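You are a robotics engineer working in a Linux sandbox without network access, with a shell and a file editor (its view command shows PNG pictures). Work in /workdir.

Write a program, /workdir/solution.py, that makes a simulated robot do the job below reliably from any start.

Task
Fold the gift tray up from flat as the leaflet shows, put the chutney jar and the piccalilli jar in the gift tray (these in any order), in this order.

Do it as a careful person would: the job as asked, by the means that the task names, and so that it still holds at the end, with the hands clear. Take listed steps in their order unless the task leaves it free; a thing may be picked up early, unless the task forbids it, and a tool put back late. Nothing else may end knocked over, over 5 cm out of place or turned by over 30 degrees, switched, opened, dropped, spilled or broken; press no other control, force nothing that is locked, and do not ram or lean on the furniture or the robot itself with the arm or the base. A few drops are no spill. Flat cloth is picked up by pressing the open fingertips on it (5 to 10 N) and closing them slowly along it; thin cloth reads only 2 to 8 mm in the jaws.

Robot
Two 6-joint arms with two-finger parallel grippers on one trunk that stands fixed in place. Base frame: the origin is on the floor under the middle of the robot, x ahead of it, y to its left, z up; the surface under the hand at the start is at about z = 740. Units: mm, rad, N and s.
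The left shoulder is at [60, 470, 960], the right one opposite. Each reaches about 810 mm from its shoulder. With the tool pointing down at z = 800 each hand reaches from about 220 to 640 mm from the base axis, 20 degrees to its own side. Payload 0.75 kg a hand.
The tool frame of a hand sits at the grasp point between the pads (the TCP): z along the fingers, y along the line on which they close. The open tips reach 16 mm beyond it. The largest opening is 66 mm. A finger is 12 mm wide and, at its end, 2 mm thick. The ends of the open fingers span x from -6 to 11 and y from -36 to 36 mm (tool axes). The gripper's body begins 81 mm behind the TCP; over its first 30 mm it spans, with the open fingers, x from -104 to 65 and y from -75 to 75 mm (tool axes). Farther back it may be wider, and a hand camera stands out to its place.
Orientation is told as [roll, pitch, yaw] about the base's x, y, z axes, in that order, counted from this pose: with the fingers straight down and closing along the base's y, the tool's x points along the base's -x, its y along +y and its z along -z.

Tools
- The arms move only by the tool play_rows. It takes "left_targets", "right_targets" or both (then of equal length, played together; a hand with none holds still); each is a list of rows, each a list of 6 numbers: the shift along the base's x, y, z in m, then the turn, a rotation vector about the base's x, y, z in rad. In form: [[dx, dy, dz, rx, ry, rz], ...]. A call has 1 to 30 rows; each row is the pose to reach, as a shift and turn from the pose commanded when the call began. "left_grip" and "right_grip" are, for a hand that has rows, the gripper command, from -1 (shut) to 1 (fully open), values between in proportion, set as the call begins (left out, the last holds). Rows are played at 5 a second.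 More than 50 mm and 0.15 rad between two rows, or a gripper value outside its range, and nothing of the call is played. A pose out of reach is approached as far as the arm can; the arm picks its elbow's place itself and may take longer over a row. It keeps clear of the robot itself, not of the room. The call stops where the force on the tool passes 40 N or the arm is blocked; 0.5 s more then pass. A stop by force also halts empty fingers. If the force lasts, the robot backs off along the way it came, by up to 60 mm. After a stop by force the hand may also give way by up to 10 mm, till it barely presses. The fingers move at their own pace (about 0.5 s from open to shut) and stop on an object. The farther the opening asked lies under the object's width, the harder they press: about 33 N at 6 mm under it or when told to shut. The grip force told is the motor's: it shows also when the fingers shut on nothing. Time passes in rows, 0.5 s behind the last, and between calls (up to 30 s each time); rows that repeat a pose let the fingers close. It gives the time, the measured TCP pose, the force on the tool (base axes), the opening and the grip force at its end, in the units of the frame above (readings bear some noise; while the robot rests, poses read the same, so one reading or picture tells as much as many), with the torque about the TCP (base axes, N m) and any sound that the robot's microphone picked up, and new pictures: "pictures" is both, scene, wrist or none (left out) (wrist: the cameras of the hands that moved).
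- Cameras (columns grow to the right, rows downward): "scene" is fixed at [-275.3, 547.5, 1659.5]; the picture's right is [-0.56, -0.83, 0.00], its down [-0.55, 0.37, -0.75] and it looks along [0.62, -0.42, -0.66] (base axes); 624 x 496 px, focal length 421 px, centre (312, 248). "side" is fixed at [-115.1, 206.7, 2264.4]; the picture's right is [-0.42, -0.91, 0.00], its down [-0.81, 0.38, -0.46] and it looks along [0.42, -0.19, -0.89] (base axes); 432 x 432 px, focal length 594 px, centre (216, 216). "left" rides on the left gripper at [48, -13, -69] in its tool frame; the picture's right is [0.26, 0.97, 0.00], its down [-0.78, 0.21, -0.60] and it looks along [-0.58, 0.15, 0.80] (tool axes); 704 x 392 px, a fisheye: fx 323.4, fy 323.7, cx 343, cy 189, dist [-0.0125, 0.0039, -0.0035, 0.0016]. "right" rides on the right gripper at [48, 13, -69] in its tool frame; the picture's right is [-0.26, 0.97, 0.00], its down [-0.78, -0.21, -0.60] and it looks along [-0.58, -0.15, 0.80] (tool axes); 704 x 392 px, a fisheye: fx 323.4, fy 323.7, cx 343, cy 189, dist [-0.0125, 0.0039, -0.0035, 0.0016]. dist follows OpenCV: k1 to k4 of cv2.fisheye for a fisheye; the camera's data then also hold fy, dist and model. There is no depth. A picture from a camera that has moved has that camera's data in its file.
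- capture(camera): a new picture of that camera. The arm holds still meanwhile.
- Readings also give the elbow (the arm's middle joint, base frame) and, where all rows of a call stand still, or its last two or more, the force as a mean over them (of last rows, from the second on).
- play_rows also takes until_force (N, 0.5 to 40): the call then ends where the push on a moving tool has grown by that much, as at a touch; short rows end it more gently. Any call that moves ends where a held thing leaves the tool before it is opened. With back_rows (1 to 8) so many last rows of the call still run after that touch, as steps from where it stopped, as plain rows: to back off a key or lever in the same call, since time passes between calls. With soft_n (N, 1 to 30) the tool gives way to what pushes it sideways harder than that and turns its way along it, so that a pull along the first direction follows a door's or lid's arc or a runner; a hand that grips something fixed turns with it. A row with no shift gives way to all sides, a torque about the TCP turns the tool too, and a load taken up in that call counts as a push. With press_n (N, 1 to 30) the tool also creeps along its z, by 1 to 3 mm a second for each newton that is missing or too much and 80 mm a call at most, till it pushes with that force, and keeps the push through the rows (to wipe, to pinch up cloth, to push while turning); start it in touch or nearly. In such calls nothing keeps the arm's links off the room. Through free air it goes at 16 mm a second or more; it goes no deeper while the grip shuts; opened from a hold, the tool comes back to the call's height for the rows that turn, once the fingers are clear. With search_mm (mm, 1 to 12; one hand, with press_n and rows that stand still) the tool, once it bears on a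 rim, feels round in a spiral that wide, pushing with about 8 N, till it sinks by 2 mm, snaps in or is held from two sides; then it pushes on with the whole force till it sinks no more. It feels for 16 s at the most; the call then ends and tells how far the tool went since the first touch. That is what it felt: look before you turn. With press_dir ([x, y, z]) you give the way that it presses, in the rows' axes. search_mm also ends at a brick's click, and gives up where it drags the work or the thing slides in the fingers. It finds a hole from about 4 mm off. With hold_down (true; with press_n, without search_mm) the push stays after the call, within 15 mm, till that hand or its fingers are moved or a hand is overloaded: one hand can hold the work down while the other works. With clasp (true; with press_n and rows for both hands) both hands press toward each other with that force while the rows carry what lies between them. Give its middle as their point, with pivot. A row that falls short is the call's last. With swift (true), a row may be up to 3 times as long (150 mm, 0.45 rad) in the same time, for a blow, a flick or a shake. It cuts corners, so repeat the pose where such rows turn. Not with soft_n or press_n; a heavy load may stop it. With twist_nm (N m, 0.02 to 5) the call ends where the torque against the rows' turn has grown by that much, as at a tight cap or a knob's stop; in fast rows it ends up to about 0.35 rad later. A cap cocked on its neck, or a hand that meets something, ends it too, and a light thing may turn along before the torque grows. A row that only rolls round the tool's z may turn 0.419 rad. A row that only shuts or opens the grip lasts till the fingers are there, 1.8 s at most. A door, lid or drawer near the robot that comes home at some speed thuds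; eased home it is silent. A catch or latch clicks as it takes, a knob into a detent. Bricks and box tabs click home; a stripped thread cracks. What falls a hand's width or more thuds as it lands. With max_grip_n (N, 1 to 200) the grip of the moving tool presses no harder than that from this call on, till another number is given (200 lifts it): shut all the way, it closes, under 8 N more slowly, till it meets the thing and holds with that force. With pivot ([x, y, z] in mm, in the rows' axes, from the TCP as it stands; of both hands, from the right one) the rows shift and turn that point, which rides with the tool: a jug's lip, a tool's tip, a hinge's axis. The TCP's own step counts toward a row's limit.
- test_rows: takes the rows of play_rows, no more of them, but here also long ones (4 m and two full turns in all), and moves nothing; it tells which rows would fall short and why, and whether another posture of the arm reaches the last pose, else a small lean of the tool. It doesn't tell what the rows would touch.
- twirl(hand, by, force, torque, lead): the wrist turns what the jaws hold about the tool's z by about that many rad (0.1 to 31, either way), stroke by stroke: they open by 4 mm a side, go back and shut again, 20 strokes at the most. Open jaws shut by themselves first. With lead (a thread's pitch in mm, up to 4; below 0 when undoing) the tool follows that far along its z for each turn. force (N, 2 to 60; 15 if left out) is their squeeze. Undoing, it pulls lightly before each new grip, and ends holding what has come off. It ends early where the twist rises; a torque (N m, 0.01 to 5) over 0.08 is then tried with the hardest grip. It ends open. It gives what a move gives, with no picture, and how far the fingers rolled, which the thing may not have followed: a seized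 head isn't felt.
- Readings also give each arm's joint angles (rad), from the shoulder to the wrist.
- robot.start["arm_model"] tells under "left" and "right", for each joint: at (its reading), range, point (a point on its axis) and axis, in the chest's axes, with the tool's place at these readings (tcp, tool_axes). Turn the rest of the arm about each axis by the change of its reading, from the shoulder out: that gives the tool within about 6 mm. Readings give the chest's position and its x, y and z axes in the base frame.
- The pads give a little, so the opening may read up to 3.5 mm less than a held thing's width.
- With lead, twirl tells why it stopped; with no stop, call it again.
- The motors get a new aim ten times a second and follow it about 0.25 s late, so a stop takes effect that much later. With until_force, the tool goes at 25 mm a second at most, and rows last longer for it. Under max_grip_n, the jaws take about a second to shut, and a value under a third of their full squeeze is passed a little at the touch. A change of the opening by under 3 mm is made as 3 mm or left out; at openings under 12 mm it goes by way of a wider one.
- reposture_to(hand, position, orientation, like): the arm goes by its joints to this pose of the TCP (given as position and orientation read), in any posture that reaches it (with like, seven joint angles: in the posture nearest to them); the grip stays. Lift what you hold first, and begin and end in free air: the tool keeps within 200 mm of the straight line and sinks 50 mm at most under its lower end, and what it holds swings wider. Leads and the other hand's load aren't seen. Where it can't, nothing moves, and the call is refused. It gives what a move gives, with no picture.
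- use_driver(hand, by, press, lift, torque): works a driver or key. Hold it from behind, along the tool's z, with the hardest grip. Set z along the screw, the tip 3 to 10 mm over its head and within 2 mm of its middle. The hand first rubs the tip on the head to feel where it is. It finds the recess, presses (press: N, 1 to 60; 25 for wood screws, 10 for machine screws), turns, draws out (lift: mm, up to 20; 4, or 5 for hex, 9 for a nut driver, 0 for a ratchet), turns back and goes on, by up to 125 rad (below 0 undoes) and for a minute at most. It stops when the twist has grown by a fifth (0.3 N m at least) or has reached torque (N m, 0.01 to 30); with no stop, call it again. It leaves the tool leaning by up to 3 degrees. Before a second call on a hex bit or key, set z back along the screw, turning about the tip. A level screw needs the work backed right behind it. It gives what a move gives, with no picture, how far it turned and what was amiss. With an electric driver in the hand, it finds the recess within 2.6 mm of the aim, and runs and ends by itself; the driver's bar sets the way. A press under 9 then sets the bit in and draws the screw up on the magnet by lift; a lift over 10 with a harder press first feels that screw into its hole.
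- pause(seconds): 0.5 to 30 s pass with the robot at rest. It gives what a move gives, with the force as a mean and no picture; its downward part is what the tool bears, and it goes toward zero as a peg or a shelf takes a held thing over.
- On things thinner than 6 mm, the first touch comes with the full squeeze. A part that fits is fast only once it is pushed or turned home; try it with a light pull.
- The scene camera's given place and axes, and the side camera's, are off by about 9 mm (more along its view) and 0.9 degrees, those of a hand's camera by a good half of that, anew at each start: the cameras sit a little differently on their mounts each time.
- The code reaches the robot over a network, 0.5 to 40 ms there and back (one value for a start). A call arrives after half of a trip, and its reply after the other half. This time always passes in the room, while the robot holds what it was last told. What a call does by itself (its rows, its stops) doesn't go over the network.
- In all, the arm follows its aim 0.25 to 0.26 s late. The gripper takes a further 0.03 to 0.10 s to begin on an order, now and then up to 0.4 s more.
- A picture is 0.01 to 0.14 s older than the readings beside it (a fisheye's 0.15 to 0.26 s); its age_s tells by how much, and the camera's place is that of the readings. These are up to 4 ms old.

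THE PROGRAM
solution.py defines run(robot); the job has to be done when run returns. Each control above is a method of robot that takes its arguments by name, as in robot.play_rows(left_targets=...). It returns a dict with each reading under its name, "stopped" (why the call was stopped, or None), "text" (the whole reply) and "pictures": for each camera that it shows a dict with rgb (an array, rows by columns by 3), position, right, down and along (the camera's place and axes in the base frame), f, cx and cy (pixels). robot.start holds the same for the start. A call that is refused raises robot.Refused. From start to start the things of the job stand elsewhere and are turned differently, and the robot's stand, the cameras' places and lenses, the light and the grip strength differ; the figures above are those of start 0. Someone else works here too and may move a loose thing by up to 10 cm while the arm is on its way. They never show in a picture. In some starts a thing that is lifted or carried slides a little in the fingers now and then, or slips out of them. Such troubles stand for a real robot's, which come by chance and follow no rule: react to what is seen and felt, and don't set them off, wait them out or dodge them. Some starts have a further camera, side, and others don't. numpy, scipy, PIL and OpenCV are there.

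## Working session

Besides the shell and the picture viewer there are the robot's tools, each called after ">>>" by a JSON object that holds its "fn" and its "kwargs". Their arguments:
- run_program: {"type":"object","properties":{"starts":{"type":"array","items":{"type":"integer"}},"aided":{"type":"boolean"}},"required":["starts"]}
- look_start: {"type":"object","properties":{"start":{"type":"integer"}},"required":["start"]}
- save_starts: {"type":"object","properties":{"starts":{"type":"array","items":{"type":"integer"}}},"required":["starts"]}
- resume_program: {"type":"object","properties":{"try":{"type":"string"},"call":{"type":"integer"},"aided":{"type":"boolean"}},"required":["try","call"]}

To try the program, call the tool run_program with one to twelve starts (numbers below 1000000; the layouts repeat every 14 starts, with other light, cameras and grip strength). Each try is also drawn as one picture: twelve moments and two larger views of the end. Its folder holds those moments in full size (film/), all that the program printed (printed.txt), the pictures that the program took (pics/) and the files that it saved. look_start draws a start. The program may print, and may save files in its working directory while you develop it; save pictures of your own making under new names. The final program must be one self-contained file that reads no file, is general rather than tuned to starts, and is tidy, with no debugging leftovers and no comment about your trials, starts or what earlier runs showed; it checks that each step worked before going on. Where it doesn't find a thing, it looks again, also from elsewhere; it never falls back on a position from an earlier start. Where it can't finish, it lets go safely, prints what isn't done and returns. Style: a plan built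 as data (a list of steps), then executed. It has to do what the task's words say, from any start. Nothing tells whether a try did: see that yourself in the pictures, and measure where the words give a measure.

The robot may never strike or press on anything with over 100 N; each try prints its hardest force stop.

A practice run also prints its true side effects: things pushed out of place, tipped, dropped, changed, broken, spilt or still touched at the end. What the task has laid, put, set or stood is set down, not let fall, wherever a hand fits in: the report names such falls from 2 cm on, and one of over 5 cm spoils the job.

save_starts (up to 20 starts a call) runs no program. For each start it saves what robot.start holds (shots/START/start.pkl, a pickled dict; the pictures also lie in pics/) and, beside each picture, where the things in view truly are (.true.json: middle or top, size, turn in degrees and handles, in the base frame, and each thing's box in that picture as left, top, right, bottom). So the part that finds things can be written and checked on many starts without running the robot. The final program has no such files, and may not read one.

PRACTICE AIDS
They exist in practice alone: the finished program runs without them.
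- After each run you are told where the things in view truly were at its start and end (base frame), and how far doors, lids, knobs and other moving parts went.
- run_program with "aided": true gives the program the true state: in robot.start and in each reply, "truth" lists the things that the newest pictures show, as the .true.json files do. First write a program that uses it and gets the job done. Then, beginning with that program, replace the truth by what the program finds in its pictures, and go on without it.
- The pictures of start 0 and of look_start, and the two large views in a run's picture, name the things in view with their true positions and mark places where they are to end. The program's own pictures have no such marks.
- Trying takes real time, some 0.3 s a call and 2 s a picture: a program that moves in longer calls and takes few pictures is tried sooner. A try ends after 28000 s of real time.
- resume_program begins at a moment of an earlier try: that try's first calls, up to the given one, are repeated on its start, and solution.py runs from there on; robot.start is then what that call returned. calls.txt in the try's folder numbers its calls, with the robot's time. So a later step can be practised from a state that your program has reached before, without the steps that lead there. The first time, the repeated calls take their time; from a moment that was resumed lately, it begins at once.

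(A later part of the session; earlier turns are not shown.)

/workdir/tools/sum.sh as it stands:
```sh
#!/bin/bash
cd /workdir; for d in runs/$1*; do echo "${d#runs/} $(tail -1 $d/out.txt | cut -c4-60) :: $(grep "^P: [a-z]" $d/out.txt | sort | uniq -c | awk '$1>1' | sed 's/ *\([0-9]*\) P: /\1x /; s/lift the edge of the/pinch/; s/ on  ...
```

```bash
cd /workdir && cat src/e_job.py src/f_fold.py
```

```text
# ----------------------------------------------------------------------------
# What is known of the tray and the jars, and looking at the tray
# ----------------------------------------------------------------------------

BOTH_OPEN = dict.fromkeys(HANDS, OPEN)

# Where the hands go to look at the tray, one after another till it is found: x, y to the hand's side, z, yaw.
LOOKOUTS = ((375, 165, 905, -65), (400, 200, 950, -50), (400, 230, 1020, -90), (290, 170, 1000, -25))

# Further looks at the flat blank, to bring each joint into play: shift from the blank, z, yaw, tilt, roll.
STANCES = ((-10, 130, 850, -60, 15, 0), (0, 110, 835, -85, 40, 0), (-40, 115, 835, -90, 45, 90))


def mirrored(hand, x, y, z, yaw, tilt=0):
    """A pose given for the left hand, or its mirror image for the right one."""
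    return pose((x, y * SIDE[hand], z), about_z(yaw * SIDE[hand]) @ about_y(-tilt))


class Job:
    def __init__(self, robot):
        self.rig = Rig(robot)
        self.card, self.angles = None, dict(FLAT)
        self.shift = 5.0  # how far the card may have moved since it was last seen
        self.doubts = {}  # how far creases may be off their angles
        self.tabs_home = {1: 0, -1: 0}
        # The tilt that has one fingertip on the card and the other on the table.
        self.lean = {(hand, kind): tilt for hand in HANDS for kind, tilt in (("wall", 2.1), ("flap", 1.6))}
        self.jars = []  # their places
        self.unseen = set()  # the jars that were not seen since they were last handled

    def expect(self, angles, spread):
        self.angles.update(angles)
        self.doubts.update(dict.fromkeys(angles, spread))

    def look(self, hands):
        """Matches the card to those hands' pictures. Returns whether it was seen."""
        views = [self.rig.view(hand) for hand in hands]
        card, angles = match_roughly(views, self.card, self.angles, self.doubts, self.shift)
        free = {**{name: 2.5 for name in CREASES if abs(angles[name]) > 3}, **self.doubts}
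        fit = Fit(views, card, angles, free, 4.0)
        if fit.count < (80 if len(views) > 1 else 20) or fit.share < 0.6:
            return False
        self.card, self.angles, self.shift = fit.card, fit.angles, 5.0
        self.doubts = {name: doubt for name, doubt in fit.doubt.items() if doubt > 3}
        for ear in [name for name in self.doubts if name[0] == "ear" and len(views) > 1]:
            angle = ear_angle(views, fit.cards, fit.angles, ear)
            if angle is not None:
                self.angles[ear] = angle
                del self.doubts[ear]
        return True

    def check(self, hand):
        """A last look before that hand sets to work."""
        if not self.look([hand]):
            raise Trouble("the tray is not as it was last seen")

    def find(self, hands):
        """Looks for the tray in those hands' pictures, ever farther from where it was."""
        for self.shift in (min(self.shift, 25.0), 40.0, 90.0):
            if self.look(hands):
                return True
        return False

    def inspect(self):
        """Looks at the tray with both hands; where it is not found, from elsewhere."""
        for lookout in LOOKOUTS:
            self.rig.travel({hand: mirrored(hand, *lookout) for hand in HANDS},
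                            grip=BOTH_OPEN, max_grip_n=FULL_GRIP, pictures="wrist")
            if self.find(HANDS):
                return
            self.doubts = {name: 2 * self.doubts.get(name, 5) for name in CREASES if abs(self.angles[name]) > 3}
        raise Trouble("the tray is not in sight")


def survey(job):
    """Finds the flat blank and, from several looks at it, the offsets of the arms' joint readings."""
    rig = job.rig
    for lookout in LOOKOUTS[1:]:
        rig.travel({hand: mirrored(hand, *lookout) for hand in HANDS}, grip=BOTH_OPEN, pictures="wrist")
        card, match = search_blank([rig.view(hand) for hand in HANDS])
        if match > 0.45:
            break
    else:
        raise Trouble("the flat tray is not in sight")
    x, y = np.clip(card[:2, 3], (380, -50), (420, 50))
    sightings = []
    for stance in (None, *STANCES):
        if stance:
            dx, dy, z, yaw, tilt, roll = stance
            rig.travel({hand: shifted(mirrored(hand, dx, dy, z, yaw, tilt), x, y, 0) @ pose(rotation=about_z(roll * s))
                        for hand, s in SIDE.items()}, pictures="wrist")
        for hand in HANDS:
            fit = Fit([rig.view(hand)], card, FLAT, {}, 0.01, (25, 25, 15, 4, 4, 6), (40, 25, 15, 8, 5, 3, 2))
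            if fit.count >= 50 and fit.share > 0.7:
                sightings.append((hand, joints_for(hand, read_pose(rig.reply, hand)),
                                  inverse(rig.now(hand)) @ fit.cards[0], fit.covariance))
        offsets, card, misfit = solve_offsets(sightings, card)
        for hand in HANDS:
            rig.arms[hand].offsets = offsets[hand]
    if misfit > 1.5 or any(sum(sighting[0] == hand for sighting in sightings) < 3 for hand in HANDS):
        raise Trouble("the looks at the flat tray do not agree")
    job.card = card


# ----------------------------------------------------------------------------
# Folding. The left hand works on the wall or end that faces left, the right
# hand on the one that faces right, while the other hand holds the floor down.
# ----------------------------------------------------------------------------

# The card's x, y and heading for the work on it. A long wall is turned such that the hand
# pinches and pushes it across the arm, where the arm is softest.
WALL_PLACE = {"right": (360.0, 0.0, 28.0), "left": (360.0, 0.0, -28.0)}
ENDS_PLACE = (380.0, 0.0, 90.0)
NO_FORCE = (0, 0, 0)


def fingertip_at(point, rotation, side=0, opening=0.0):
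    """The hand pose that has one fingertip (side 1 or -1), or the middle of both, at a point."""
    return pose(np.asarray(point, float) - rotation @ vec(-3, side * opening / 2, -16), rotation)


class Station:
    """The wall or end that a hand works on.

    Its x runs from the card's middle out through that wall or end, its y away from the
    robot, its z up from the table. The jaws close along x, and a tilt leans the hand outward.
    """

    def __init__(self, job, hand, kind):
        self.job, self.hand, self.side = job, hand, SIDE[hand]
        quarter = 90 if kind == "wall" else 0
        self.sign = 1 if abs(wrap(heading(job.card) + quarter - 90 * self.side)) <= 90 else -1
        self.facing = quarter + 90 - 90 * self.sign

    def outer(self, x, y, z, tilt, opening=0.0, force=NO_FORCE):
        """The pose that has the outer fingertip there, pushing with that force."""
        return self._pose(self.hand, (x, y, z), tilt, opening, force)

    def inner(self, x, y, z, tilt, opening, force=NO_FORCE):
        return self._pose(self.hand, (x, y, z), tilt, -opening, force)

    def holder(self, x, y, z, push=0.0):
        """The pose that has the other hand's shut fingertips there, leaning out of the way."""
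        return self._pose(OTHER[self.hand], (x, y, z), -18, 0.0, (0, 0, -push))

    def outer_tip(self):
        """Where the outer fingertip is now."""
        rig = self.job.rig
        here = inverse(moved(self.job.card, 0, 0, self.facing)) @ rig.now(self.hand)
        return carry(here, vec(-3, self.side * rig.opening(self.hand) / 2, -16)) * (1, -self.side, 1)

    def _pose(self, hand, point, tilt, opening, force):
        frame, mirror = moved(self.job.card, 0, 0, self.facing), vec(1, -self.side, 1)
        target = frame @ fingertip_at(point * mirror, about_y(tilt) @ about_z(-90 * self.side), self.side, opening)
        return pressing(hand, target, frame[:3, :3] @ (force * mirror), carry(frame, point * mirror))

    def wall(self, y):
        """Seen from an end: the long wall on that side."""
        return "wall", -self.sign * self.side * y

    def ear(self, y):
        return "ear", self.sign, self.wall(y)[1]

    def end_angles(self, *angles):
        return {(kind, self.sign): angle for kind, angle in zip(("end", "top", "flap"), angles)}

    def hold(self, x, y, look_from):
        """The other hand presses the floor down at x, y; then this one takes a last look."""
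        rig, other = self.job.rig, OTHER[self.hand]
        rig.travel({other: self.holder(x, y, 85), self.hand: look_from}, grip={other: 0, self.hand: OPEN})
        rig.move({other: [self.holder(x, y, 14)]}, rest=0)
        rig.move({other: [self.holder(x, y, CARD), self.holder(x, y, CARD, 15)]}, pace=6)
        self.job.check(self.hand)

    def over_end(self):
        return self.outer(150, -45, 110, 25, OPEN)


def aside(hand):
    return mirrored(hand, 380, 200, 900, -85, 25)


def in_place(job, place, distance=12, degrees=6):
    return (np.linalg.norm(job.card[:2, 3] - place[:2]) < distance
            and abs(wrap(heading(job.card) - place[2], 180)) < degrees)


def bring_tray(job, place):
    """Moves the tray toward the place: by a wall if one stands, else sliding it under the fingertips."""
    walls = [job.angles["wall", sign] for sign in (1, -1)]
    if max(walls) > 65:
        carry_tray(job, place)
    else:
        slide_blank(job, place, flat=max(walls) < 6)


def slide_blank(job, place, flat):
    """One stroke. Two hands far apart can also turn the blank; one hand in its middle only shifts it."""
    rig, start, push = job.rig, job.card[:2, 3], 8.0
    shift, spin = place[:2] - start, np.clip(wrap(place[2] - heading(job.card), 180), -48, 48)
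    hands, apart = HANDS, 88

    def spot(hand, share):
        across = apart * SIDE[hand] * about_z(90 + spin * (share - 0.5))[:2, 0]
        return np.append(start + shift * share + across, TABLE + CARD)

    def tips(hand, share, lift=0, force=NO_FORCE):
        target = fingertip_at(spot(hand, share) + (0, 0, lift), about_z(-60 * SIDE[hand]) @ about_y(-18))
        return pressing(hand, target, force, spot(hand, share))

    def pull(hand, share):
        return 0.4 * push * unit(spot(hand, share + 0.01) - spot(hand, share)) - (0, 0, push)

    shares = np.linspace(0, 1, 7)
    if not flat or min(reach_margin(hand, tips(hand, share)) for hand in hands for share in shares) < 6:
        hands, apart, spin = ["left" if start[1] > 0 else "right"], 0, 0
    rig.travel({hand: [tips(hand, 0, 60), tips(hand, 0, 12)] if hand in hands else aside(hand) for hand in HANDS},
               grip=dict.fromkeys(hands, 0))
    job.shift = 25.0
    rig.move({hand: [tips(hand, 0), tips(hand, 0, 0, (0, 0, -push))] for hand in hands}, pace=8, rest=0)
    rig.move({hand: [tips(hand, share, 0, pull(hand, share)) for share in shares] for hand in hands}, pace=14)
    job.card, job.shift = on_table(*place[:2], heading(job.card) + spin), 12.0
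    rig.rise(hands, 40)


def carry_tray(job, place):
    """Takes the tray by the middle of a standing wall and moves it just over the table."""
    rig = job.rig

    def way(hand, sign, lean, half_turn):
        angle = np.radians(job.angles["wall", sign])
        spot = vec(WALL_HINGE + 30 * np.cos(angle), 0, 25)
        grasp = pose(rotation=about_z(90 * sign)) @ fingertip_at(spot, about_z(-90 * SIDE[hand]) @ about_y(lean))
        goal = on_table(*place[:2], place[2] + half_turn)
        return [card @ grasp for card in [job.card] + straight(job.card, goal, 8)], goal

    def ease(choice):
        poses, goal = way(*choice)
        return (min(25, *(reach_margin(choice[0], shifted(at, 0, 0, z)) for at in poses for z in (0, 60)))
                - 0.3 * abs(choice[2]) - 0.1 * abs(wrap(heading(goal) - heading(job.card))))

    standing = [sign for sign in (1, -1) if job.angles["wall", sign] > 65]
    choice = max(product(HANDS, standing, (0, 20, -20), (0, 180)), key=ease)
    hand = choice[0]
    rig.travel({hand: shifted(way(*choice)[0][0], 0, 0, 60), OTHER[hand]: aside(OTHER[hand])}, grip={hand: 44})
    poses, goal = way(*choice)
    rig.move({hand: [poses[0]]}, pace=15)
    rig.grip(hand, 0, rest=3)
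    job.shift = 60.0
    rig.move({hand: [shifted(at, 0, 0, 3) for at in poses[1:]] + poses[-1:]}, pace=15, rest=2)
    job.card, job.shift = goal, 8.0
    rig.grip(hand, 30, rest=1)
    rig.rise([hand], 65)


def crack_crease(job, hand, kind):
    """Gives a flat wall or flap its first bend, so that a fingertip can get under it.

    The inner fingertip presses the card down, the outer one takes its edge, and the hand rocks inward.
    """
    rig, station, push, lean = job.rig, Station(job, hand, kind), 15.0, job.lean[hand, kind]
    edge, y = (WALL_EDGE, -25) if kind == "wall" else (FLAP_EDGE - 1, 0)

    def at(tilt, opening, force=0.0, z=CARD):
        return station.inner(edge + 2.5 - OPEN, y, z, tilt, opening, (0, 0, -force))

    rig.travel({hand: [at(0, OPEN, z=70), at(lean, OPEN, z=25)], OTHER[hand]: aside(OTHER[hand])},
               grip={hand: OPEN}, max_grip_n=FULL_GRIP)
    job.check(hand)
    rig.move({hand: [at(lean, OPEN, z=20), at(lean, OPEN), at(lean, OPEN, push)]}, pace=7)
    job.expect({(kind, station.sign): 12}, 8)
    job.shift = 12.0
    rig.move({hand: [at(lean, opening, push) for opening in (64, 62, 61)] + [at(lean + 1, 61, push)]},
             grip={hand: 46}, max_grip_n=10, rest=2)
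    bite, tilt = rig.opening(hand), 0
    if bite < 56:  # the inner tip bore too little and slid; in the crease it would get caught
        job.lean[hand, kind] -= 0.6
    else:
        tilt = min((t for t in range(-36, -20, 2) if reach_margin(hand, at(t, bite, push)) > 4), default=-20)
        rig.move({hand: [at(t, bite, push + t / 12) for t in (1, -2, -7, tilt)]})
        if rig.opening(hand) < bite - 9:  # the outer tip had too little of the edge
            job.lean[hand, kind] += 0.25
    bite = rig.opening(hand)
    rig.move({hand: [at(tilt, bite), at(0.85 * tilt, bite, z=8), at(0.7 * tilt, bite, z=25), at(-5, bite, z=70)]},
             grip={hand: min(bite + 4, OPEN)}, pace=15, rest=0)


def edge_lifted(job, hand, kind):
    return job.angles[kind, Station(job, hand, kind).sign] > 10.5


def raise_wall(job, hand):
    """Gets a fingertip under the long wall and holds it bent well past upright, for it springs back."""
    rig, station = job.rig, Station(job, hand, "wall")
    station.hold(0, -42, station.outer(125, -30, 85, 30, OPEN))

    def at(radius, degrees, load=0.0):
        cos, sin = np.cos(np.radians(degrees)), np.sin(np.radians(degrees))
        force = load * (0.08 + degrees / 152) * vec(-sin, 0, cos)
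        return station.outer(WALL_HINGE + radius * cos, 42, 1 + radius * sin, 50, 34, force)

    rig.travel({hand: [at(100, 50), at(82, 25)]}, grip={hand: 34}, rest=0)
    rig.move({hand: [at(68, 15), at(64, 3.5)]}, pace=12)
    job.expect({("wall", station.sign): 55}, 25)
    rig.move({hand: [at(44, 6)] + [at(41, degrees, 3.5) for degrees in (15, 30, 50, 70, 90, 110, 125, 138)]},
             pace=10, rest=2)
    for _ in range(4):
        x, _, z = station.outer_tip() - (WALL_HINGE, 0, 1)
        radius, degrees = np.hypot(x, z), np.degrees(np.arctan2(z, x))
        if degrees > 144.5 and radius < 51:
            break
        step = at(min(radius, 46), 147)[:3, 3] - at(radius, max(degrees, 127))[:3, 3]
        rig.move({hand: [shifted(rig.aim(hand), *step)]}, pace=6, rest=2)
    job.expect({("ear", end, station.sign): -8 for end in (1, -1)}, 6)
    rig.wait(20)
    rig.move({hand: [at(44, 110, 2), at(50, 85), at(65, 65), at(110, 60)]}, pace=15, rest=0)
    rig.rise([OTHER[hand]])


def wall_stands(job, hand):
    return job.angles["wall", Station(job, hand, "wall").sign] > 83


def open_ears(job, hand):
    station = Station(job, hand, "end")
    return [y for y in (1, -1) if job.angles[station.ear(y)] < 84]


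def fold_ears(job, hand):
    """Sweeps the ears of an end in with the shut fingertips, while the other hand props their wall."""
    rig, station, other = job.rig, Station(job, hand, "end"), OTHER[hand]
    rig.travel({other: station.holder(-28, 0, 85), hand: station.over_end()}, grip={other: 0, hand: OPEN})
    job.check(hand)
    for y in open_ears(job, hand):
        def arc(degrees):
            return station.outer(EAR_HINGE + 42 * np.cos(np.radians(degrees)),
                                 y * (59 - 42 * np.sin(np.radians(degrees))), 25, 35)

        rig.travel({hand: [station.outer(118, 88 * y, z, 35) for z in (75, 25)],
                    other: [station.holder(-28, 0, z) for z in (40, 14)]}, grip={hand: 0})
        rig.move({other: [station.holder(-28, 37 * y, *down) for down in ((10,), (CARD,), (CARD, 14))]}, pace=9)
        job.expect({station.ear(y): 45}, 35)
        job.expect({station.wall(y): 81}, 6)
        rig.move({hand: [arc(degrees) for degrees in (-20, 0, 20, 40, 60, 80, 100, 120, 135, 150)]}, pace=15, rest=2)
        rig.wait(8)
        job.expect({station.ear(y): 90}, 20)
        rig.move({hand: [arc(120), arc(90), arc(60), station.outer(115, 20 * y, 75, 35)]}, pace=20, rest=0)
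        rig.move({other: [station.holder(-28, *at) for at in ((37 * y, CARD), (35 * y, 12), (0, 16))]}, pace=15, rest=0)
    rig.rise([other])


def square_walls(job, hand):
    """Nudges the long walls upright again. They stay, and so keep the ears' corners low under the end's top."""
    rig, station = job.rig, Station(job, hand, "end")
    station.hold(-28, 0, station.over_end())
    for y in (1, -1):
        rig.travel({hand: [station.outer(45, 85 * y, z, 35) for z in (80, 42)]}, grip={hand: 0}, rest=0)
        job.expect({station.wall(y): 86}, 5)
        rig.move({hand: [station.outer(45, 63 * y, 42, 35)]}, pace=10, rest=2)
        rig.move({hand: [station.outer(45, 75 * y, z, 35) for z in (45, 80)]}, rest=0)
    rig.rise([OTHER[hand]])


def walls_square(job, least=84.5):
    return min(job.angles["wall", sign] for sign in (1, -1)) > least


END_Y = 28  # where along an end the fingers work: over one of its tabs


def lift_end(job, hand):
    """Lifts the end by its flap, so that both fingers fit under it afterwards."""
    rig, station = job.rig, Station(job, hand, "end")
    station.hold(-28, -25, station.over_end())

    def path(*spots):
        return [station.outer(x, END_Y, z, 42, OPEN) for x, z in spots]

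    rig.travel({hand: path((215, 70))}, rest=0)
    rig.move({hand: path((212, 20), (208, 5))}, pace=15)
    job.expect({("end", station.sign): 22}, 12)
    rig.move({hand: path((178, 6), (172, 28), (156, 57), (134, 77), (108, 87))}, pace=12)
    rig.move({hand: path((134, 77), (165, 55), (215, 40), (220, 90))}, pace=22, rest=0)
    rig.rise([OTHER[hand]])


def end_lifted(job, hand):
    return job.angles["end", Station(job, hand, "end").sign] > 15


def close_end(job, hand):
    """Rolls the end over the ears, squeezes it flat and slides its tabs down into their slots.

    The inner finger takes the flap up, over and down; the outer one backs the end's outside.
    """
    rig, station = job.rig, Station(job, hand, "end")
    station.hold(-28, -25, station.over_end())

    def at(x, z, tilt, opening=50):
        return station.inner(x, END_Y, z, tilt, opening)

    def squeeze(target, opening, **options):
        try:
            rig.move({hand: [target]}, grip={hand: opening}, **options)
        except Slipped:  # the flap gave way between the jaws
            rig.move({hand: [target]}, grip={hand: opening}, **options)

    rig.travel({hand: [at(200, 115, 40), at(195, 52, 45)]}, grip={hand: 50}, rest=0)
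    job.expect(station.end_angles(55, 45, 50), 20)
    clicks = rig.clicks
    rig.move({hand: [at(*spot) for spot in ((168, 54, 45), (149, 71, 42), (127, 85, 35), (104, 90, 30),
                                            (84, 86, 25), (69, 76, 25), (60, 63, 25))]}, pace=12, rest=0)
    for spot in ((59, 57, 22, 40), (58, 52, 15, 32), (58, 40, 3, 31), (59, 28, 0, 30), (66, 21, 0, 22), (74, 19, 0, 14)):
        squeeze(at(*spot), spot[3], pace=8)
    for force in (5, 9, 14):
        squeeze(station.outer(83.5, END_Y, 19, 0), 0, max_grip_n=FULL_GRIP, rest=4)
        rig.grip(hand, 0, force, rest=4)
        squeeze(station.outer(83.5, END_Y, 7, 0), 0, pace=4, rest=2)
        rig.grip(hand, 12)
        if rig.clicks - clicks + job.tabs_home[station.sign] >= 2:
            break
    job.tabs_home[station.sign] += rig.clicks - clicks
    if job.tabs_home[station.sign]:
        job.expect(station.end_angles(90, 89, 91), 3)
    rig.grip(hand, 22, rest=1)
    rig.rise(HANDS, 90)


def end_closed(job, hand):
    sign = Station(job, hand, "end").sign
    return job.tabs_home[sign] > 0 and job.angles["end", sign] > 82
```

```bash
cd /workdir && tools/sum.sh 035; cat src/lab.py; cat tools/raw.py
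```

```text
035_start42 The tray is folded and holds both jars. :: 2x fold in the ears right;2x pinch long wall right;2x turn right hand;
035_start58 The tray is folded and holds both jars. :: 3x pinch long wall left;2x turn right hand;
035_start59 The tray is folded and holds both jars. :: 2x pinch long wall left;2x pinch long wall right;2x turn right hand;
      32:P:   stopped in row 2 (right hand): the force on the tool passed its limit at 40 N (the readings are from a
035_start61 The tray is folded and holds both jars. :: 2x fold in the ears left;3x pinch long wall left;3x pinch long wall right;2x put the right jar in the tray;3x turn right hand;
      81:P:   stopped in row 5 (left hand): the force on the tool passed its limit at 40 N (the readings are from af
      117:P:   the fingers shut on nothing
035_start64 The tray is folded and holds both jars. :: 2x put the left jar in the tray;
      85:P:   the fingers shut on nothing
035_start66 Not done: lift the edge of the flap on the left; fold in  :: 2x pinch long wall left;2x turn right hand;
      42:P:   stopped in row 6 (left hand): the force on the tool passed its limit at 40 N (the readings are from af
      61:P:   row 1 steps farther than a row can; nothing moved
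035_start68 The tray is folded and holds both jars. :: 2x pinch flap left;2x pinch long wall right;3x turn right hand;
035_start69 The tray is folded and holds both jars. :: 2x pinch long wall left;2x put the right jar in the tray;2x turn right hand;
      29:P:   stopped in row 2 (right hand): the force on the tool passed its limit at 40 N (the readings are from a
      99:P:   stopped in row 7 (right hand): the force on the tool changed by as much as was asked; the commanded po
035_start71 Not done: lift the edge of the long wall on the left; rai :: 4x pinch long wall left;3x pinch long wall right;2x turn right hand;
      45:P:   stopped in row 2 (right hand): the force on the tool passed its limit at 40 N (the readings are from a
      60:P:   stopped in row 8 (left hand): the force on the tool passed its limit at 40 N (the readings are from af
      64:P:   stopped in row 7 (left hand): the force on the tool passed its limit at 40 N (the readings are from af
      68:P:   stopped in row 2 (left hand): the force on the tool passed its limit at 40 N (the readings are from af
      69:P:   the left hand cannot reach there
035_start74 The tray is folded and holds both jars. :: 2x pinch long wall left;2x pinch long wall right;
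      45:P:   stopped in row 8 (left hand): the force on the tool passed its limit at 40 N (the readings are from af

# ---- development harness (not part of the final program) ----
import pickle, base64, traceback, builtins, time as _time
np.set_printoptions(precision=1, suppress=True, linewidth=220)
Rx, Ry, Rz = about_x, about_y, about_z
LOG, MARKS, OUT = [], [], []
def say(*a): OUT.append(' '.join(str(x) for x in a))
def print(*a): say('P:', *a)
class Spy:
    def __init__(s, robot, n): s.robot, s.n, s.start, s.Refused, s.job, s.T, s.fresh = robot, n, robot.start, robot.Refused, None, {}, {}
    def __getattr__(s, name):
        f = getattr(s.robot, name)
        def call(**kw):
            r = f(**kw); s.n += 1
            if name != 'capture': s.fresh = {}
            new = {t['name'].replace('gift tray ', ''): t for t in r.get('truth') or []} if r.get('pictures') else {}
            s.T.update(new); s.fresh.update(new)
            if r.get('heard'): say('   heard', s.n, r['heard'])
            keep = {k: v for k, v in r.items() if k != 'pictures'}
            keep['pictures'] = {c: {**p, 'rgb': cv2.imencode('.png', np.asarray(p['rgb']))[1]} for c, p in (r.get('pictures') or {}).items()}
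            LOG.append(dict(n=s.n, name=name, kw=kw, r=keep, state=snapshot(s.job), line=len(OUT)))
            return r
        return call
def snapshot(job):
    return pickle.dumps(({k: v for k, v in job.__dict__.items() if k != 'rig'}, {h: a.__dict__ for h, a in job.rig.arms.items()},
                         {k: v for k, v in job.rig.reply.items() if k not in ('pictures', 'truth', 'arm_model')}))
def mark(job, tag):
    MARKS.append((tag, job.rig.robot.n, snapshot(job))); say('##', tag, 'call', job.rig.robot.n, 't=%.0f' % job.rig.reply['time'])
_Job = Job
def Job(robot):
    R = globals().get('RESUME')
    spy = Spy(robot, R[1] if R else 0); job = _Job(spy); spy.job = job
    if R:
        a, b, c = pickle.loads(base64.b64decode(R[2])); job.__dict__.update(a); job.rig.reply = c
        for h in HANDS: job.rig.arms[h].__dict__.update(b[h])
    return job
SHORT = {'front wall': 'W-', 'back wall': 'W+', 'left front ear': 'e--', 'left back ear': 'e-+', 'right front ear': 'e+-', 'right back ear': 'e++',
         'left outer wall': 'E-', 'right outer wall': 'E+', 'left wall top': 'T-', 'right wall top': 'T+', 'left inner wall': 'F-', 'right inner wall': 'F+'}
def true_state(job):
    """truth in the job's frame: (card pose, angles)"""
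    T = job.rig.robot.T; g = T['gift tray']; P = on_table(g['centre'][0], g['centre'][1], g['yaw'])
    if not hasattr(job, 'flip'):
        job.flip = 1 if abs(wrap(heading(job.card) - g['yaw'])) < 90 else -1
        job.bridge = job.card @ inverse(P @ pose((0, 0, 0), Rz(90 - 90 * job.flip)))
    sg = {'+': job.flip, '-': -job.flip}; kinds = {'W': 'wall', 'e': 'ear', 'E': 'end', 'T': 'top', 'F': 'flap'}
    angles = {(kinds[k[0]], *[sg[c] for c in k[1:]]): T[n]['now'] for n, k in SHORT.items() if n in T}
    return job.bridge @ P @ pose((0, 0, 0), Rz(90 - 90 * job.flip)), angles
def short(n): return {'wall': 'W', 'ear': 'e', 'end': 'E', 'top': 'T', 'flap': 'F'}[n[0]] + ''.join('+' if v > 0 else '-' for v in n[1:])
def brief(angles, est=None):
    return ' '.join('%s=%.0f%s' % (short(n), a, '(%+.0f)' % (est[n] - a) if est and abs(est[n] - a) > 2.5 else '') for n, a in sorted(angles.items()) if abs(a) > 1.5 or est and abs(est[n] - a) > 2.5)
def peek(job, tag=''):
    spy = job.rig.robot; spy.capture(camera='scene')
    if 'gift tray' not in spy.T: return
    P, A = true_state(job)
    say('   T', spy.n, tag, P[:2, 3], '%.0f' % heading(P), brief(A)); return P, A
_look, _Fit, FITS = _Job.look, Fit, []
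def Fit(*a, **k): FITS[:] = [_Fit(*a, **k)]; return FITS[0]
Fit._outline = _Fit._outline
def look(job, hands):
    ok = _look(job, hands); f = FITS[0]; spy = job.rig.robot; head = '   L%d %s %s %d %.2f' % (spy.n, ''.join(h[0] for h in hands), 'ok' if ok else 'FAIL', f.count, f.share)
    if 'gift tray' in spy.T:
        P, A = true_state(job); d = unnudge(inverse(P) @ f.card)[[0, 1, 5]] * (1, 1, 57.3)
        say(head, '(%.0f %.0f %.0f)' % (*P[:2, 3], heading(P)), 'err', d, brief(A, job.angles) if len(hands) > 1 or not ok else '')
    else: say(head, '(%.0f %.0f %.0f)' % (*job.card[:2, 3], heading(job.card)), brief(job.angles) if len(hands) > 1 else '')
    return ok
_Job.look = look
_solve = solve_offsets
def solve_offsets(s, c):
    r = _solve(s, c); say('   offsets', len(s), 'misfit %.2f' % r[2]); return r
_find = find_lids
def find_lids(view, *a, **k):
    r = _find(view, *a, **k); J = [t['centre'] for n, t in SPY[0].fresh.items() if n.endswith(' jar')]
    say('   lids%d' % SPY[0].n, *['(%.0f %.0f %.2f%s)' % (*l, ''.join(' err %.0f %.0f' % (l[0] - c[0], l[1] - c[1]) for c in J if np.hypot(l[0] - c[0], l[1] - c[1]) < 30)) for l in r if l[2] > .25], 'true', *['%.0f,%.0f,%.0f' % tuple(c) for c in J]); return r
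SPY = []
_carry_out = carry_out
def carry_out(job, step):
    SPY[:] = [job.rig.robot]; i = [s.title for s in PLAN].index(step.title); R = globals().get('RESUME')
    if R and i < int(R[0]): return True
    if i >= globals().get('STOP', 99): return False
    if i == 1: job.card is None or 'gift tray' not in job.rig.robot.T or true_state(job)
    mark(job, str(i)); return _carry_out(job, step)
_run = run
def run(robot):
    try: _run(robot)
    except Exception: say(traceback.format_exc())
    finally:
        builtins.print(OUT[-1].strip().split('\n')[-1][:90])
        pickle.dump((LOG, MARKS), open('log.pkl', 'wb')); open('out.txt', 'w').write('\n'.join(OUT) + '\n')
def hand_gap(A, wa, B, wb):
    best = 1e9
    for (P, w, Q, v) in ((A, wa, B, wb), (B, wb, A, wa)):
        p = carry(inverse(Q), gripper_points(P, w))[:, None]
        best = min(best, np.linalg.norm(np.maximum(np.maximum(BODY_BOXES[:, 0] - p, p - BODY_BOXES[:, 1]), 0), axis=-1).min())
    return min(best, np.linalg.norm(gripper_points(A, wa)[-56:, None] - gripper_points(B, wb)[None, -56:], axis=-1).min())
_move = Rig.move
def _checked(self, paths, *a, **kw):
    n = max(map(len, paths.values())); w = {h: (kw.get('grip') or {}).get(h, self.opening(h)) for h in HANDS}
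    at = lambda h, i: paths[h][min(i, len(paths[h]) - 1)] if h in paths else self.aim(h)
    g = min(hand_gap(at('left', i), w['left'], at('right', i), w['right']) for i in range(n))
    if g < 12: say('  !! hands %.0f mm apart in call' % g, self.robot.n + 1)
    return _move(self, paths, *a, **kw)
Rig.move = _checked
# usage: raw.py RUN from to : fingertip middle (true frame estimate) and readings
import sys; exec(open('/workdir/tools/ld.py').read())
L=loadlog(sys.argv[1]); a,b=int(sys.argv[2]),int(sys.argv[3])
for e in L:
    if not a<=e['n']<=b or e['name']!='play_rows': continue
    job=jobat(L,e['n']); r=e['r']
    for h in HANDS:
        if h+'_targets' in e['kw']:
            P=job.rig.now(h); print(e['n'],h[0],'rows',len(e['kw'][h+'_targets']),'t%.0f'%r['time'],'tip',carry(P,vec(-3,0,-16)).round(0),'aim',carry(job.rig.aim(h),vec(-3,0,-16)).round(0),'yaw %.0f'%heading(P),'w %.1f G %.0f'%(job.rig.opening(h),r[h+'_grasp_force']),'F',np.round(r[h+'_contact_force']),(r['stopped'] or '')[:40],r.get('heard') or '')
```

```bash
cd /workdir && tail -32 runs/035_start66/out.txt | cut -c1-260; echo ------; tail -36 runs/035_start71/out.txt | cut -c1-260
```

```text
   L50 lr ok 260 0.99 (363 6 28) err [-0.8  0.3 -0.9] W-=15
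## 6 call 50 t=110
P: raise the long wall on the right
   L54 r ok 78 0.96 (362 7 27) err [-1.2 -1.   0.3] 
   L62 lr ok 293 0.97 (362 8 28) err [-0.1 -0.1 -0.5] e--=-13 e+-=-13 W-=89
## 7 call 62 t=157
P: turn a long wall to the left hand
   L69 lr ok 273 0.96 (361 -4 -27) err [-0.   0.1 -0.7] e--=-13 e+-=-13 W-=89
## 8 call 69 t=172
P: lift the edge of the long wall on the left
   L71 l ok 69 0.95 (361 -4 -27) err [-0.5  0.7 -0.6] 
P:   stopped in row 6 (left hand): the force on the tool passed its limit at 40 N (the readings are from after the stop); the commanded pose is now the measured one
   L77 lr ok 286 0.96 (363 -9 -27) err [ 0.2  0.1 -0.8] e--=-13 e+-=-13 W-=89 W+=2
P: lift the edge of the long wall on the left
   L79 l ok 70 0.95 (363 -9 -27) err [-1.   0.4 -0.9] 
   L84 lr ok 267 0.95 (362 -12 -28) err [-0.3 -0.  -0.2] e--=-13 e+-=-13 W-=89 W+=17
## 9 call 84 t=200
P: raise the long wall on the left
   L88 l ok 78 1.00 (362 -13 -28) err [-1.   1.  -0.1] 
   L95 lr ok 304 0.94 (361 -15 -28) err [ 0.1 -0.8 -0.3] e--=-13 e-+=-10 e+-=-13 e++=-10 W-=89 W+=88
## 10 call 95 t=245
P: turn the tray's ends to the hands
   L102 lr ok 304 0.95 (378 -1 -90) err [ 0.6 -0.4 -0.1] e--=-13 e-+=-10 e+-=-13 e++=-10 W-=89 W+=88
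## 11 call 102 t=266
P: lift the edge of the flap on the right
   L104 r ok 40 1.00 (378 -1 -90) err [ 0.6 -1.5  0.2] 
   L109 lr ok 310 0.96 (379 6 -90) err [0.5 0.  0.2] e--=-13 e-+=-10 e+-=-13 e++=-10 F+=14 W-=89 W+=88
## 12 call 109 t=282
P: lift the edge of the flap on the left
   L111 l ok 40 1.00 (379 6 -90) err [-0.6 -0.5 -0.4] 
P:   row 1 steps farther than a row can; nothing moved
P: Not done: lift the edge of the flap on the left; fold in the ears on the right; fold in the ears on the left; square the long walls; lift the end on the right; lift the end on the left; roll over and lock the end on the right; roll over and lock the end on 
------
   L47 lr ok 262 1.00 (371 3 32) err [-1.2  0.1 -0.2] 
## 5 call 47 t=114
P: lift the edge of the long wall on the right
   L49 r ok 79 0.99 (371 3 32) err [ 0.  -0.3 -0.2] 
   L53 lr ok 259 1.00 (371 4 31) err [-1.2  0.9  0.6] 
P: lift the edge of the long wall on the right
   L55 r ok 80 1.00 (371 4 31) err [-0.7 -0.5  0.5] 
   L60 lr ok 260 1.00 (371 6 31) err [-1.4 -0.6  0.5] W-=5
P: lift the edge of the long wall on the right
   L62 r ok 74 0.96 (371 6 31) err [-0.5 -0.9  0.6] 
P:   stopped in row 2 (right hand): the force on the tool passed its limit at 40 N (the readings are from after the stop); the commanded pose is now the measured one
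   L69 lr ok 257 1.00 (371 11 32) err [-1.2  0.1 -0.4] W-=16
## 6 call 69 t=155
P: raise the long wall on the right
   L73 r ok 78 1.00 (370 12 31) err [ 0.2 -0.2  0.4] 
   L81 lr ok 290 0.99 (369 15 32) err [-1.  -0.4 -0.1] e--=-15 e+-=-15 W-=90
## 7 call 81 t=202
P: turn a long wall to the left hand
   L88 lr ok 281 0.98 (361 -3 -27) err [-0.7 -1.3 -0.4] e--=-15 e+-=-15 W-=90
## 8 call 88 t=219
P: lift the edge of the long wall on the left
   L90 l ok 73 1.00 (361 -3 -27) err [-1.5 -1.  -0.4] 
   L95 lr ok 279 0.97 (361 -5 -28) err [-0.6 -0.7  0.5] e--=-15 e+-=-15 W-=90 W+=3
P: lift the edge of the long wall on the left
   L97 l ok 72 1.00 (361 -5 -28) err [-1.3 -0.9  0.5] 
P:   stopped in row 8 (left hand): the force on the tool passed its limit at 40 N (the readings are from after the stop); the commanded pose is now the measured one
   L103 lr ok 280 0.98 (361 -11 -27) err [-0.1 -1.2 -0.3] e--=-15 e+-=-15 W-=90 W+=10
P: lift the edge of the long wall on the left
   L105 l ok 68 1.00 (361 -11 -27) err [-0.5 -1.  -0.3] 
P:   stopped in row 7 (left hand): the force on the tool passed its limit at 40 N (the readings are from after the stop); the commanded pose is now the measured one
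   L111 lr ok 282 0.98 (363 -14 -28) err [-0.3 -1.4  0.4] e--=-15 e+-=-15 W-=90 W+=11
P: lift the edge of the long wall on the left
   L113 l ok 68 1.00 (363 -14 -28) err [-0.7 -2.   0.4] 
P:   stopped in row 2 (left hand): the force on the tool passed its limit at 40 N (the readings are from after the stop); the commanded pose is now the measured one
P:   the left hand cannot reach there
P: Not done: lift the edge of the long wall on the left; raise the long wall on the left; turn the tray's ends to the hands; lift the edge of the flap on the right; lift the edge of the flap on the left; fold in the ears on the right; fold in the ears on the l
```

```bash
cd /workdir && cat src/g_jars.py; cat src/c_kin.py
```

```text
# ----------------------------------------------------------------------------
# The jars. They are numbered from left to right as they are first found.
# ----------------------------------------------------------------------------

# Where the hands go to look for jars, one after another: x, y to the hand's side, z, yaw.
JAR_LOOKOUTS = ((400, 470, 1010, -85), (265, 330, 1000, 0), (470, 330, 1000, 55),
                (400, 200, 1000, -50), (430, 330, 1010, -160), (300, 150, 1000, -10))
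TABLE_AREA = (195, -620), (780, 620)
PLATFORM = (195, 835)  # the robot's own top reaches over the table to this x, up to this z
PARKING = ((430, 420), (510, 420), (350, 430), (430, 490))  # to either side
SURE_LID = 0.42
GRASP_HEIGHT = 16.0  # of the fingertips over a jar's foot
LOW_LIFT, HIGH_LIFT = 8.0, 74.0  # how high a jar is carried over the table, and over the tray's walls


def search_jars(job, known):
    """Looks around till the jars that are not among the known places are found; returns their places."""
    rig, found = job.rig, []
    for lookout in JAR_LOOKOUTS:
        rig.travel({hand: mirrored(hand, *lookout) for hand in HANDS}, grip=BOTH_OPEN, pictures="wrist")
        lids = [lid for hand in HANDS for lid in find_lids(rig.view(hand), *TABLE_AREA, 2.5)]
        for x, y, score in sorted(lids, key=lambda lid: -lid[2]):
            if score > SURE_LID and all(np.linalg.norm(other - (x, y)) > 35 for other in known + found):
                found.append(vec(x, y))
        if len(known + found) >= 2:
            return found[:2 - len(known)]
    raise Trouble("a jar is not in sight")


def find_jars(job):
    job.jars = sorted(search_jars(job, []), key=lambda place: -place[1])


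def lid_near(job, hand, place, within, others):
    """The place of the lid that the hand's camera sees near that place, or None."""
    lids = find_lids(job.rig.view(hand), place - within, place + within, 1.5 if within < 80 else 2.0)
    return next((vec(x, y) for x, y, score in lids
                 if score > SURE_LID and all(np.linalg.norm(other - (x, y)) > 25 for other in others)), None)


def at_jar(place, yaw, tilt, lift=0.0):
    return fingertip_at((*place, TABLE + GRASP_HEIGHT + lift), about_z(yaw) @ about_y(-tilt))


def under_hand(where):
    return carry(where, vec(-3, 0, -16))[:2]


def choose_grasp(job, place, others):
    """The hand, yaw and tilt that reach a jar most upright and clear of the things around it."""
    hand = "left" if place[1] > 0 else "right"
    away = np.degrees(np.arctan2(*(place - shoulder(hand)[:2])[::-1]))

    def ease(choice):
        margin = min(reach_margin(hand, at_jar(place, *choice, lift)) for lift in (0, 100))
        points = gripper_points(at_jar(place, *choice), OPEN)
        room = [np.maximum(points[:, 0] - PLATFORM[0], points[:, 2] - PLATFORM[1]).min()]
        room += [np.maximum(np.linalg.norm(points[:, :2] - other, axis=1) - JAR_RADIUS,
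                            points[:, 2] - TABLE - JAR_HEIGHT).min() for other in others]
        x, y, z = np.abs(carry(inverse(job.card), points)).T
        if job.angles["wall", 1] > 45:
            room.append(np.maximum(np.abs(np.maximum(x - 83, y - WALL_HINGE)), z - 54).min())
        return 5 * min(margin, 12) + 3 * min(*room, 15) - abs(choice[1]) - 0.1 * abs(choice[0] - away)

    return hand, *max(product(away + np.arange(-135, 136, 15), (0, 12, -12, 24, 36)), key=ease)


def approach_jar(job, number):
    """Brings an open hand over the jar, following it if it has been moved. Returns the hand, yaw and tilt."""
    rig, others = job.rig, [place for index, place in enumerate(job.jars) if index != number]
    for _ in range(4):
        place = job.jars[number]
        hand, yaw, tilt = choose_grasp(job, place, others)
        hover = at_jar(place, yaw, tilt, 85)
        rig.travel({hand: hover, OTHER[hand]: mirrored(OTHER[hand], 390, 240, 920, -80)},
                   grip=BOTH_OPEN, max_grip_n=FULL_GRIP)
        seen = lid_near(job, hand, place, 60, others)
        if seen is not None and np.linalg.norm(seen - place) < 15:
            job.jars[number] = seen
            job.unseen.discard(number)
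            return hand, yaw, tilt
        job.jars[number] = search_jars(job, others)[0] if seen is None else seen
    raise Trouble("the jar does not stay where it is seen")


@contextmanager
def jar_in_hand(job, number, hand, yaw, tilt):
    """Lifts the jar that is under the hand, to be carried to just over its new place, and then sets it down.

    If something goes wrong on the way, it is taken back to where it stood.
    """
    rig, place = job.rig, job.jars[number]

    def set_down():
        if rig.opening(hand) < 34:
            raise Slipped("the jar has left the fingers")
        rig.move({hand: [shifted(rig.aim(hand), 0, 0, -LOW_LIFT - 3)]}, pace=4, rest=2)
        job.jars[number] = under_hand(rig.aim(hand))
        rig.grip(hand, 58, rest=3)
        rig.rise([hand], 85)
        rig.grip(hand, OPEN, rest=1)
        seen = lid_near(job, hand, job.jars[number], 40, [job.jars[1 - number]])
        if seen is not None:
            job.jars[number] = seen
            job.unseen.discard(number)

    job.unseen.add(number)
    rig.move({hand: [at_jar(place, yaw, tilt, 45)]}, pace=14, rest=0)
    rig.move({hand: [at_jar(place, yaw, tilt)]}, pace=4, rest=2, until_force=15)
    if rig.grip(hand, 0, 20, rest=6) < 34:
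        raise Trouble("the fingers shut on nothing")
    try:
        rig.move({hand: [at_jar(place, yaw, tilt, LOW_LIFT)]}, pace=8, rest=0)
        yield
    except Slipped:
        job.jars[number] = under_hand(rig.now(hand))
        raise
    except Trouble:
        here, back = rig.now(hand), at_jar(place, yaw, tilt, HIGH_LIFT)
        rig.move({hand: [shifted(here, 0, 0, back[2, 3] - here[2, 3])]}, pace=12, rest=0)
        rig.move({hand: swing(hand, rig.aim(hand), back) + [at_jar(place, yaw, tilt, LOW_LIFT)]}, pace=12, rest=0)
        set_down()
        raise
    set_down()


def is_handy(job, place, margin=0):
    """Whether the place is out of the way of the blank and of the folding hands, and in easy reach."""
    way = np.linspace(job.card[:2, 3], ENDS_PLACE[:2], 9)
    hand = "left" if place[1] > 0 else "right"
    return (np.linalg.norm(way - place, axis=1).min() > 275 + margin
            and (abs(place[0] - ENDS_PLACE[0] - END_Y) > 95 or abs(place[1]) > 398)
            and np.linalg.norm(place - shoulder(hand)[:2]) < 570)


def jar_is_handy(job, number):
    return number not in job.unseen and is_handy(job, job.jars[number])


def set_aside(job, number, hand, yaw, tilt):
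    """Moves the jar that is under the hand, just over the table, to the nearest free spot at its side."""
    spots = [vec(x, y * SIDE[hand]) for x, y in PARKING]
    spot = min((spot for spot in spots if np.linalg.norm(spot - job.jars[1 - number]) > 75),
               key=lambda spot: (not is_handy(job, spot, 15), np.linalg.norm(spot - job.jars[number])))
    with jar_in_hand(job, number, hand, yaw, tilt):
        job.rig.move({hand: swing(hand, job.rig.aim(hand), at_jar(spot, yaw, tilt, LOW_LIFT))}, pace=18)


def park_jar(job, number):
    grasp = approach_jar(job, number)
    if not jar_is_handy(job, number):
        set_aside(job, number, *grasp)


def in_tray_axes(job, place):
    return carry(inverse(job.card), (*place, TABLE))[:2]


def jar_in_tray(job, number):
    return number not in job.unseen and all(np.abs(in_tray_axes(job, job.jars[number])) < (64, 38))


def free_spot(job, number, hand):
    """Where in the tray the jar is to stand, and the yaw at which the jaws close across the tray."""
    station = Station(job, hand, "end")
    x = 36 * station.sign
    if jar_in_tray(job, 1 - number):
        taken = in_tray_axes(job, job.jars[1 - number])[0]
        x = -np.copysign(np.clip(62 - abs(taken), 36, 52), taken)
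    return carry(job.card, (x, 0, 0))[:2], heading(job.card) + station.facing + 180


def pack_jar(job, number):
    """Carries the jar low till it nears something, looks at the tray again, and lifts the jar in."""
    hand, yaw, tilt = approach_jar(job, number)
    if jar_in_tray(job, number):
        return
    if tilt > 12:  # too far off to be taken upright enough
        return set_aside(job, number, hand, yaw, tilt)
    rig, stop = job.rig, job.jars[number]
    for spot in np.linspace(stop, free_spot(job, number, hand)[0], 40):
        if all(np.abs(in_tray_axes(job, spot)) < (140, 112)) or np.linalg.norm(spot - job.jars[1 - number]) < 75:
            break
        stop = spot
    with jar_in_hand(job, number, hand, yaw, tilt):
        rig.move({hand: [at_jar(stop, yaw, tilt, LOW_LIFT)]}, pace=18)
        if not job.find([OTHER[hand]]):
            raise Trouble("the tray is not where it was last seen")
        goal, goal_yaw = free_spot(job, number, hand)
        over = at_jar(goal, goal_yaw, tilt, HIGH_LIFT)
        rig.move({hand: [at_jar(stop, yaw, tilt, HIGH_LIFT)]}, pace=14, rest=0)
        rig.move({hand: swing(hand, rig.aim(hand), over)}, pace=18)
        rig.move({hand: [at_jar(goal, goal_yaw, tilt, CARD + LOW_LIFT)]}, pace=5, rest=0, until_force=15)


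# ----------------------------------------------------------------------------
# The arms' geometry. Six joints: waist, shoulder, elbow, roll, pitch, roll.
# ----------------------------------------------------------------------------

UPPER_ARM, FOREARM, WRIST = vec(59.55, 0, 300), 300.0, 199.7
TOOL_FLIP = np.diag([-1.0, 1.0, -1.0])
JOINT_AXES = np.array([(0, 0, 1), (0, 1, 0), (0, 1, 0)] * 2, float)
JOINT_AXES[5] = (0, 0, 1)
JOINT_STIFFNESS = vec(43, 265, 227, 10.4, 37.1, 10.4)  # N m a radian


def shoulder(hand):
    return vec(60, 470 * SIDE[hand], 960)


def joints_for(hand, target):
    """The joint angles that put the hand frame there."""
    tool = target[:3, :3] @ TOOL_FLIP
    wrist = target[:3, 3] - WRIST * tool[:, 2] - shoulder(hand)
    upper, crook = np.linalg.norm(UPPER_ARM), np.arctan2(UPPER_ARM[0], UPPER_ARM[2])
    bend = np.arccos(np.clip((wrist @ wrist - upper ** 2 - FOREARM ** 2) / (2 * upper * FOREARM), -1, 1))
    waist = np.arctan2(wrist[1], wrist[0])
    lean = (np.arctan2(np.hypot(wrist[0], wrist[1]), wrist[2])
            - np.arctan2(FOREARM * np.sin(bend), upper + FOREARM * np.cos(bend)))
    rest = (turn([0, 0, waist]) @ turn([0, lean + bend, 0])).T @ tool
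    return vec(waist, lean - crook, bend + crook, np.arctan2(rest[1, 2], rest[0, 2]),
               np.arccos(np.clip(rest[2, 2], -1, 1)), np.arctan2(rest[2, 1], -rest[2, 0]))


def chain(hand, joints):
    """The hand frame at these joint angles, and a point and the axis of each joint."""
    links = (vec(0, 0, 0), UPPER_ARM, vec(0, 0, FOREARM), vec(0, 0, 0), vec(0, 0, WRIST), vec(0, 0, 0))
    point, rotation, points, axes = shoulder(hand), np.eye(3), [], []
    for angle, axis, link in zip(joints, JOINT_AXES, links):
        points.append(point)
        axes.append(rotation @ axis)
        rotation = rotation @ turn(axis * angle)
        point = point + rotation @ link
    return pose(point, rotation @ TOOL_FLIP), np.array(points), np.array(axes)


def joint_torques(hand, joints, point, force):
    """What a force (N) at a point asks of each joint (N m)."""
    _, points, axes = chain(hand, joints)
    return (np.cross(point - points, force) * axes).sum(1) / 1000


def pressing(hand, target, force, point):
    """The pose to aim at so that the springy joints push with that force where the point meets something."""
    joints = joints_for(hand, target)
    return chain(hand, joints + joint_torques(hand, joints, point, np.array(force, float)) / JOINT_STIFFNESS)[0]


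def reach_margin(hand, target):
    """How far the pose is from the arm's limits, in mm (a degree counts as 4 mm)."""
    wrist = target[:3, 3] + WRIST * target[:3, 2] - shoulder(hand)
    joints = joints_for(hand, target)
    angles = min(1.2 - joints[1], 3.0 - abs(joints[3]), joints[4] - 0.12, 2.15 - joints[4], 3.0 - abs(joints[5]))
    return min(594 - np.linalg.norm(wrist), 4 * np.degrees(angles))


# The gripper as boxes in the hand frame: rail, motor, camera bracket, hand camera.
BODY_BOXES = np.array([((-22, -76, 75), (22, 76, 100)), ((-36, -36, 100), (36, 36, 230)),
                       ((30, -23, 88), (106, 23, 135)), ((-66, -23, 60), (-22, 23, 92))], float)
BODY_POINTS = np.concatenate([
    np.stack(np.meshgrid(*[np.linspace(a, b, int((b - a) / 22) + 2) for a, b in zip(*box)]), -1).reshape(-1, 3)
    for box in BODY_BOXES])
FINGER_POINTS = np.array([(x, y, z) for z, xs, ys in ((-16, (-8, 2), (0, 2)), (0, (-11, 8), (2, 9)),
                                                      (16, (-15, 13), (3, 16)), (32, (-19, 19), (5, 23)),
                                                      (50, (-31, 0, 27), (5, 28)), (70, (-22, 0, 22), (5, 28)))
                          for x in xs for y in ys], float)


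def gripper_points(where, opening):
    return carry(where, np.concatenate([BODY_POINTS] + [on_finger(FINGER_POINTS, side, opening) for side in (1, -1)]))
```

```bash
cd /workdir && python3 tools/raw.py runs/035_start66 109 120; echo; python3 tools/raw.py runs/035_start71 88 125; cat tools/ld.py; cat tools/pinches.py
```

```text
import pickle,glob,sys,json,time
for f in sorted(glob.glob('/workdir/src/[a-k]_*.py')): exec(open(f).read())
np.set_printoptions(precision=1,suppress=True,linewidth=200)
def loadlog(prefix):
    d=glob.glob('/workdir/runs/%s'%prefix); assert len(d)==1,d
    return pickle.load(open(d[0]+'/log.pkl','rb'))[0]
class FakeRobot:
    Refused=Exception
    def __init__(s,r): s.start=r
def jobat(L,n):
    """the job as it stood after call n (arms' calibration from the next entry)"""
    i=[e['n'] for e in L].index(n); e=L[i]; r=dict(e['r'])
    r['pictures']={c:{**p,'rgb':cv2.imdecode(p['rgb'],1)} for c,p in r['pictures'].items()}
    j=i
    while 'left_position' not in L[j]['r']: j-=1
    r={**L[j]['r'],**r}
    a,b,c=pickle.loads(e['state']); job=Job(FakeRobot(r)); job.__dict__.update(a)
    for h in HANDS: job.rig.arms[h].__dict__.update(b[h])
    return job
def wire(view,im,P,pts,col=(0,255,255),sc=1):
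    for a,b in pts:
        q=carry(inverse(view.pose)@P,np.array(a)+(np.array(b,float)-a)*np.linspace(0,1,8)[:,None])
        if (q[:,2]>1).all(): cv2.polylines(im,[np.clip(((view.project(q)+.5)*sc-.5)*8,-1e5,1e5).astype(np.int32)],False,col,1,cv2.LINE_AA,3)
def boxedges(lo,hi):
    c=[(x,y,z) for x in(lo[0],hi[0]) for y in(lo[1],hi[1]) for z in(lo[2],hi[2])]
    return [(a,b) for a in c for b in c if a<b and sum(u!=v for u,v in zip(a,b))==1]
def pic(view,sc=1,gamma=1):
    im=(255*(view.rgb/255)**gamma).astype(np.uint8)
    return cv2.resize(im,None,fx=sc,fy=sc,interpolation=cv2.INTER_CUBIC)
def drawcard(view,card,angles,fit=None,sc=1,im=None):
    im=pic(view,sc) if im is None else im
    for n,P in panel_poses(angles).items():
        o=np.c_[PANELS[n][3],np.ones(len(PANELS[n][3]))]; wire(view,im,card@P,list(zip(o,np.roll(o,-1,0))),sc=sc)
    if fit is not None and hasattr(fit,'shown'):
        for p in fit.shown[1]: cv2.circle(im,tuple(((p+.5)*sc).astype(int)),2,(0,255,0),-1)
    return im
def sheet(ims,cols,f='/workdir/view/a.png'):
    h=max(i.shape[0] for i in ims);w=max(i.shape[1] for i in ims)
    M=np.zeros((h*((len(ims)+cols-1)//cols),w*cols,3),np.uint8)
    for k,i in enumerate(ims): M[(k//cols)*h:(k//cols)*h+i.shape[0],(k%cols)*w:(k%cols)*w+i.shape[1]]=i
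    cv2.imwrite(f,M[:,:,::-1])
import sys; exec(open('/workdir/tools/ld.py').read())
for d in sorted(glob.glob('/workdir/runs/%s*'%sys.argv[1])):
    L=loadlog(d.split('/')[-1]); out=open(d+'/out.txt').read().split('\n')
    for k,e in enumerate(L):
        if e['name']!='play_rows' or e['kw'].get('max_grip_n')!=10: continue
        hand='left' if 'left_targets' in e['kw'] else 'right'
        title=[l for l in out[:e['line']] if l.startswith('P: lift')][-1]; kind='wall' if 'wall' in title else 'flap'
        s=''
        for ee in L[k-1:k+2]:
            job=jobat(L,ee['n']); st=Station(job,hand,kind); fr=moved(job.card,0,0,st.facing); w=job.rig.opening(hand)
            Q=inverse(fr)@job.rig.now(hand); i,o=carry(Q,vec(-3,-st.side*w/2,-16)), carry(Q,vec(-3,st.side*w/2,-16))
            s+=' | w%4.1f x%5.1f %5.1f z%4.1f %4.1f%s'%(w,i[0],o[0],i[2],o[2],' STOP' if ee['r']['stopped'] else '')
        first=L[k-2]['name']=='capture'
        print(d[-2:],e['n'],hand[0],kind[0],'1' if first else '2',s,'OK' if w>52 else '')Traceback (most recent call last):
  File "/workdir/tools/raw.py", line 3, in <module>
    L=loadlog(sys.argv[1]); a,b=int(sys.argv[2]),int(sys.argv[3])
  File "<string>", line 5, in loadlog
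AssertionError: []
Traceback (most recent call last):
  File "/workdir/tools/raw.py", line 3, in <module>
    L=loadlog(sys.argv[1]); a,b=int(sys.argv[2]),int(sys.argv[3])
  File "<string>", line 5, in loadlog
AssertionError: []
```

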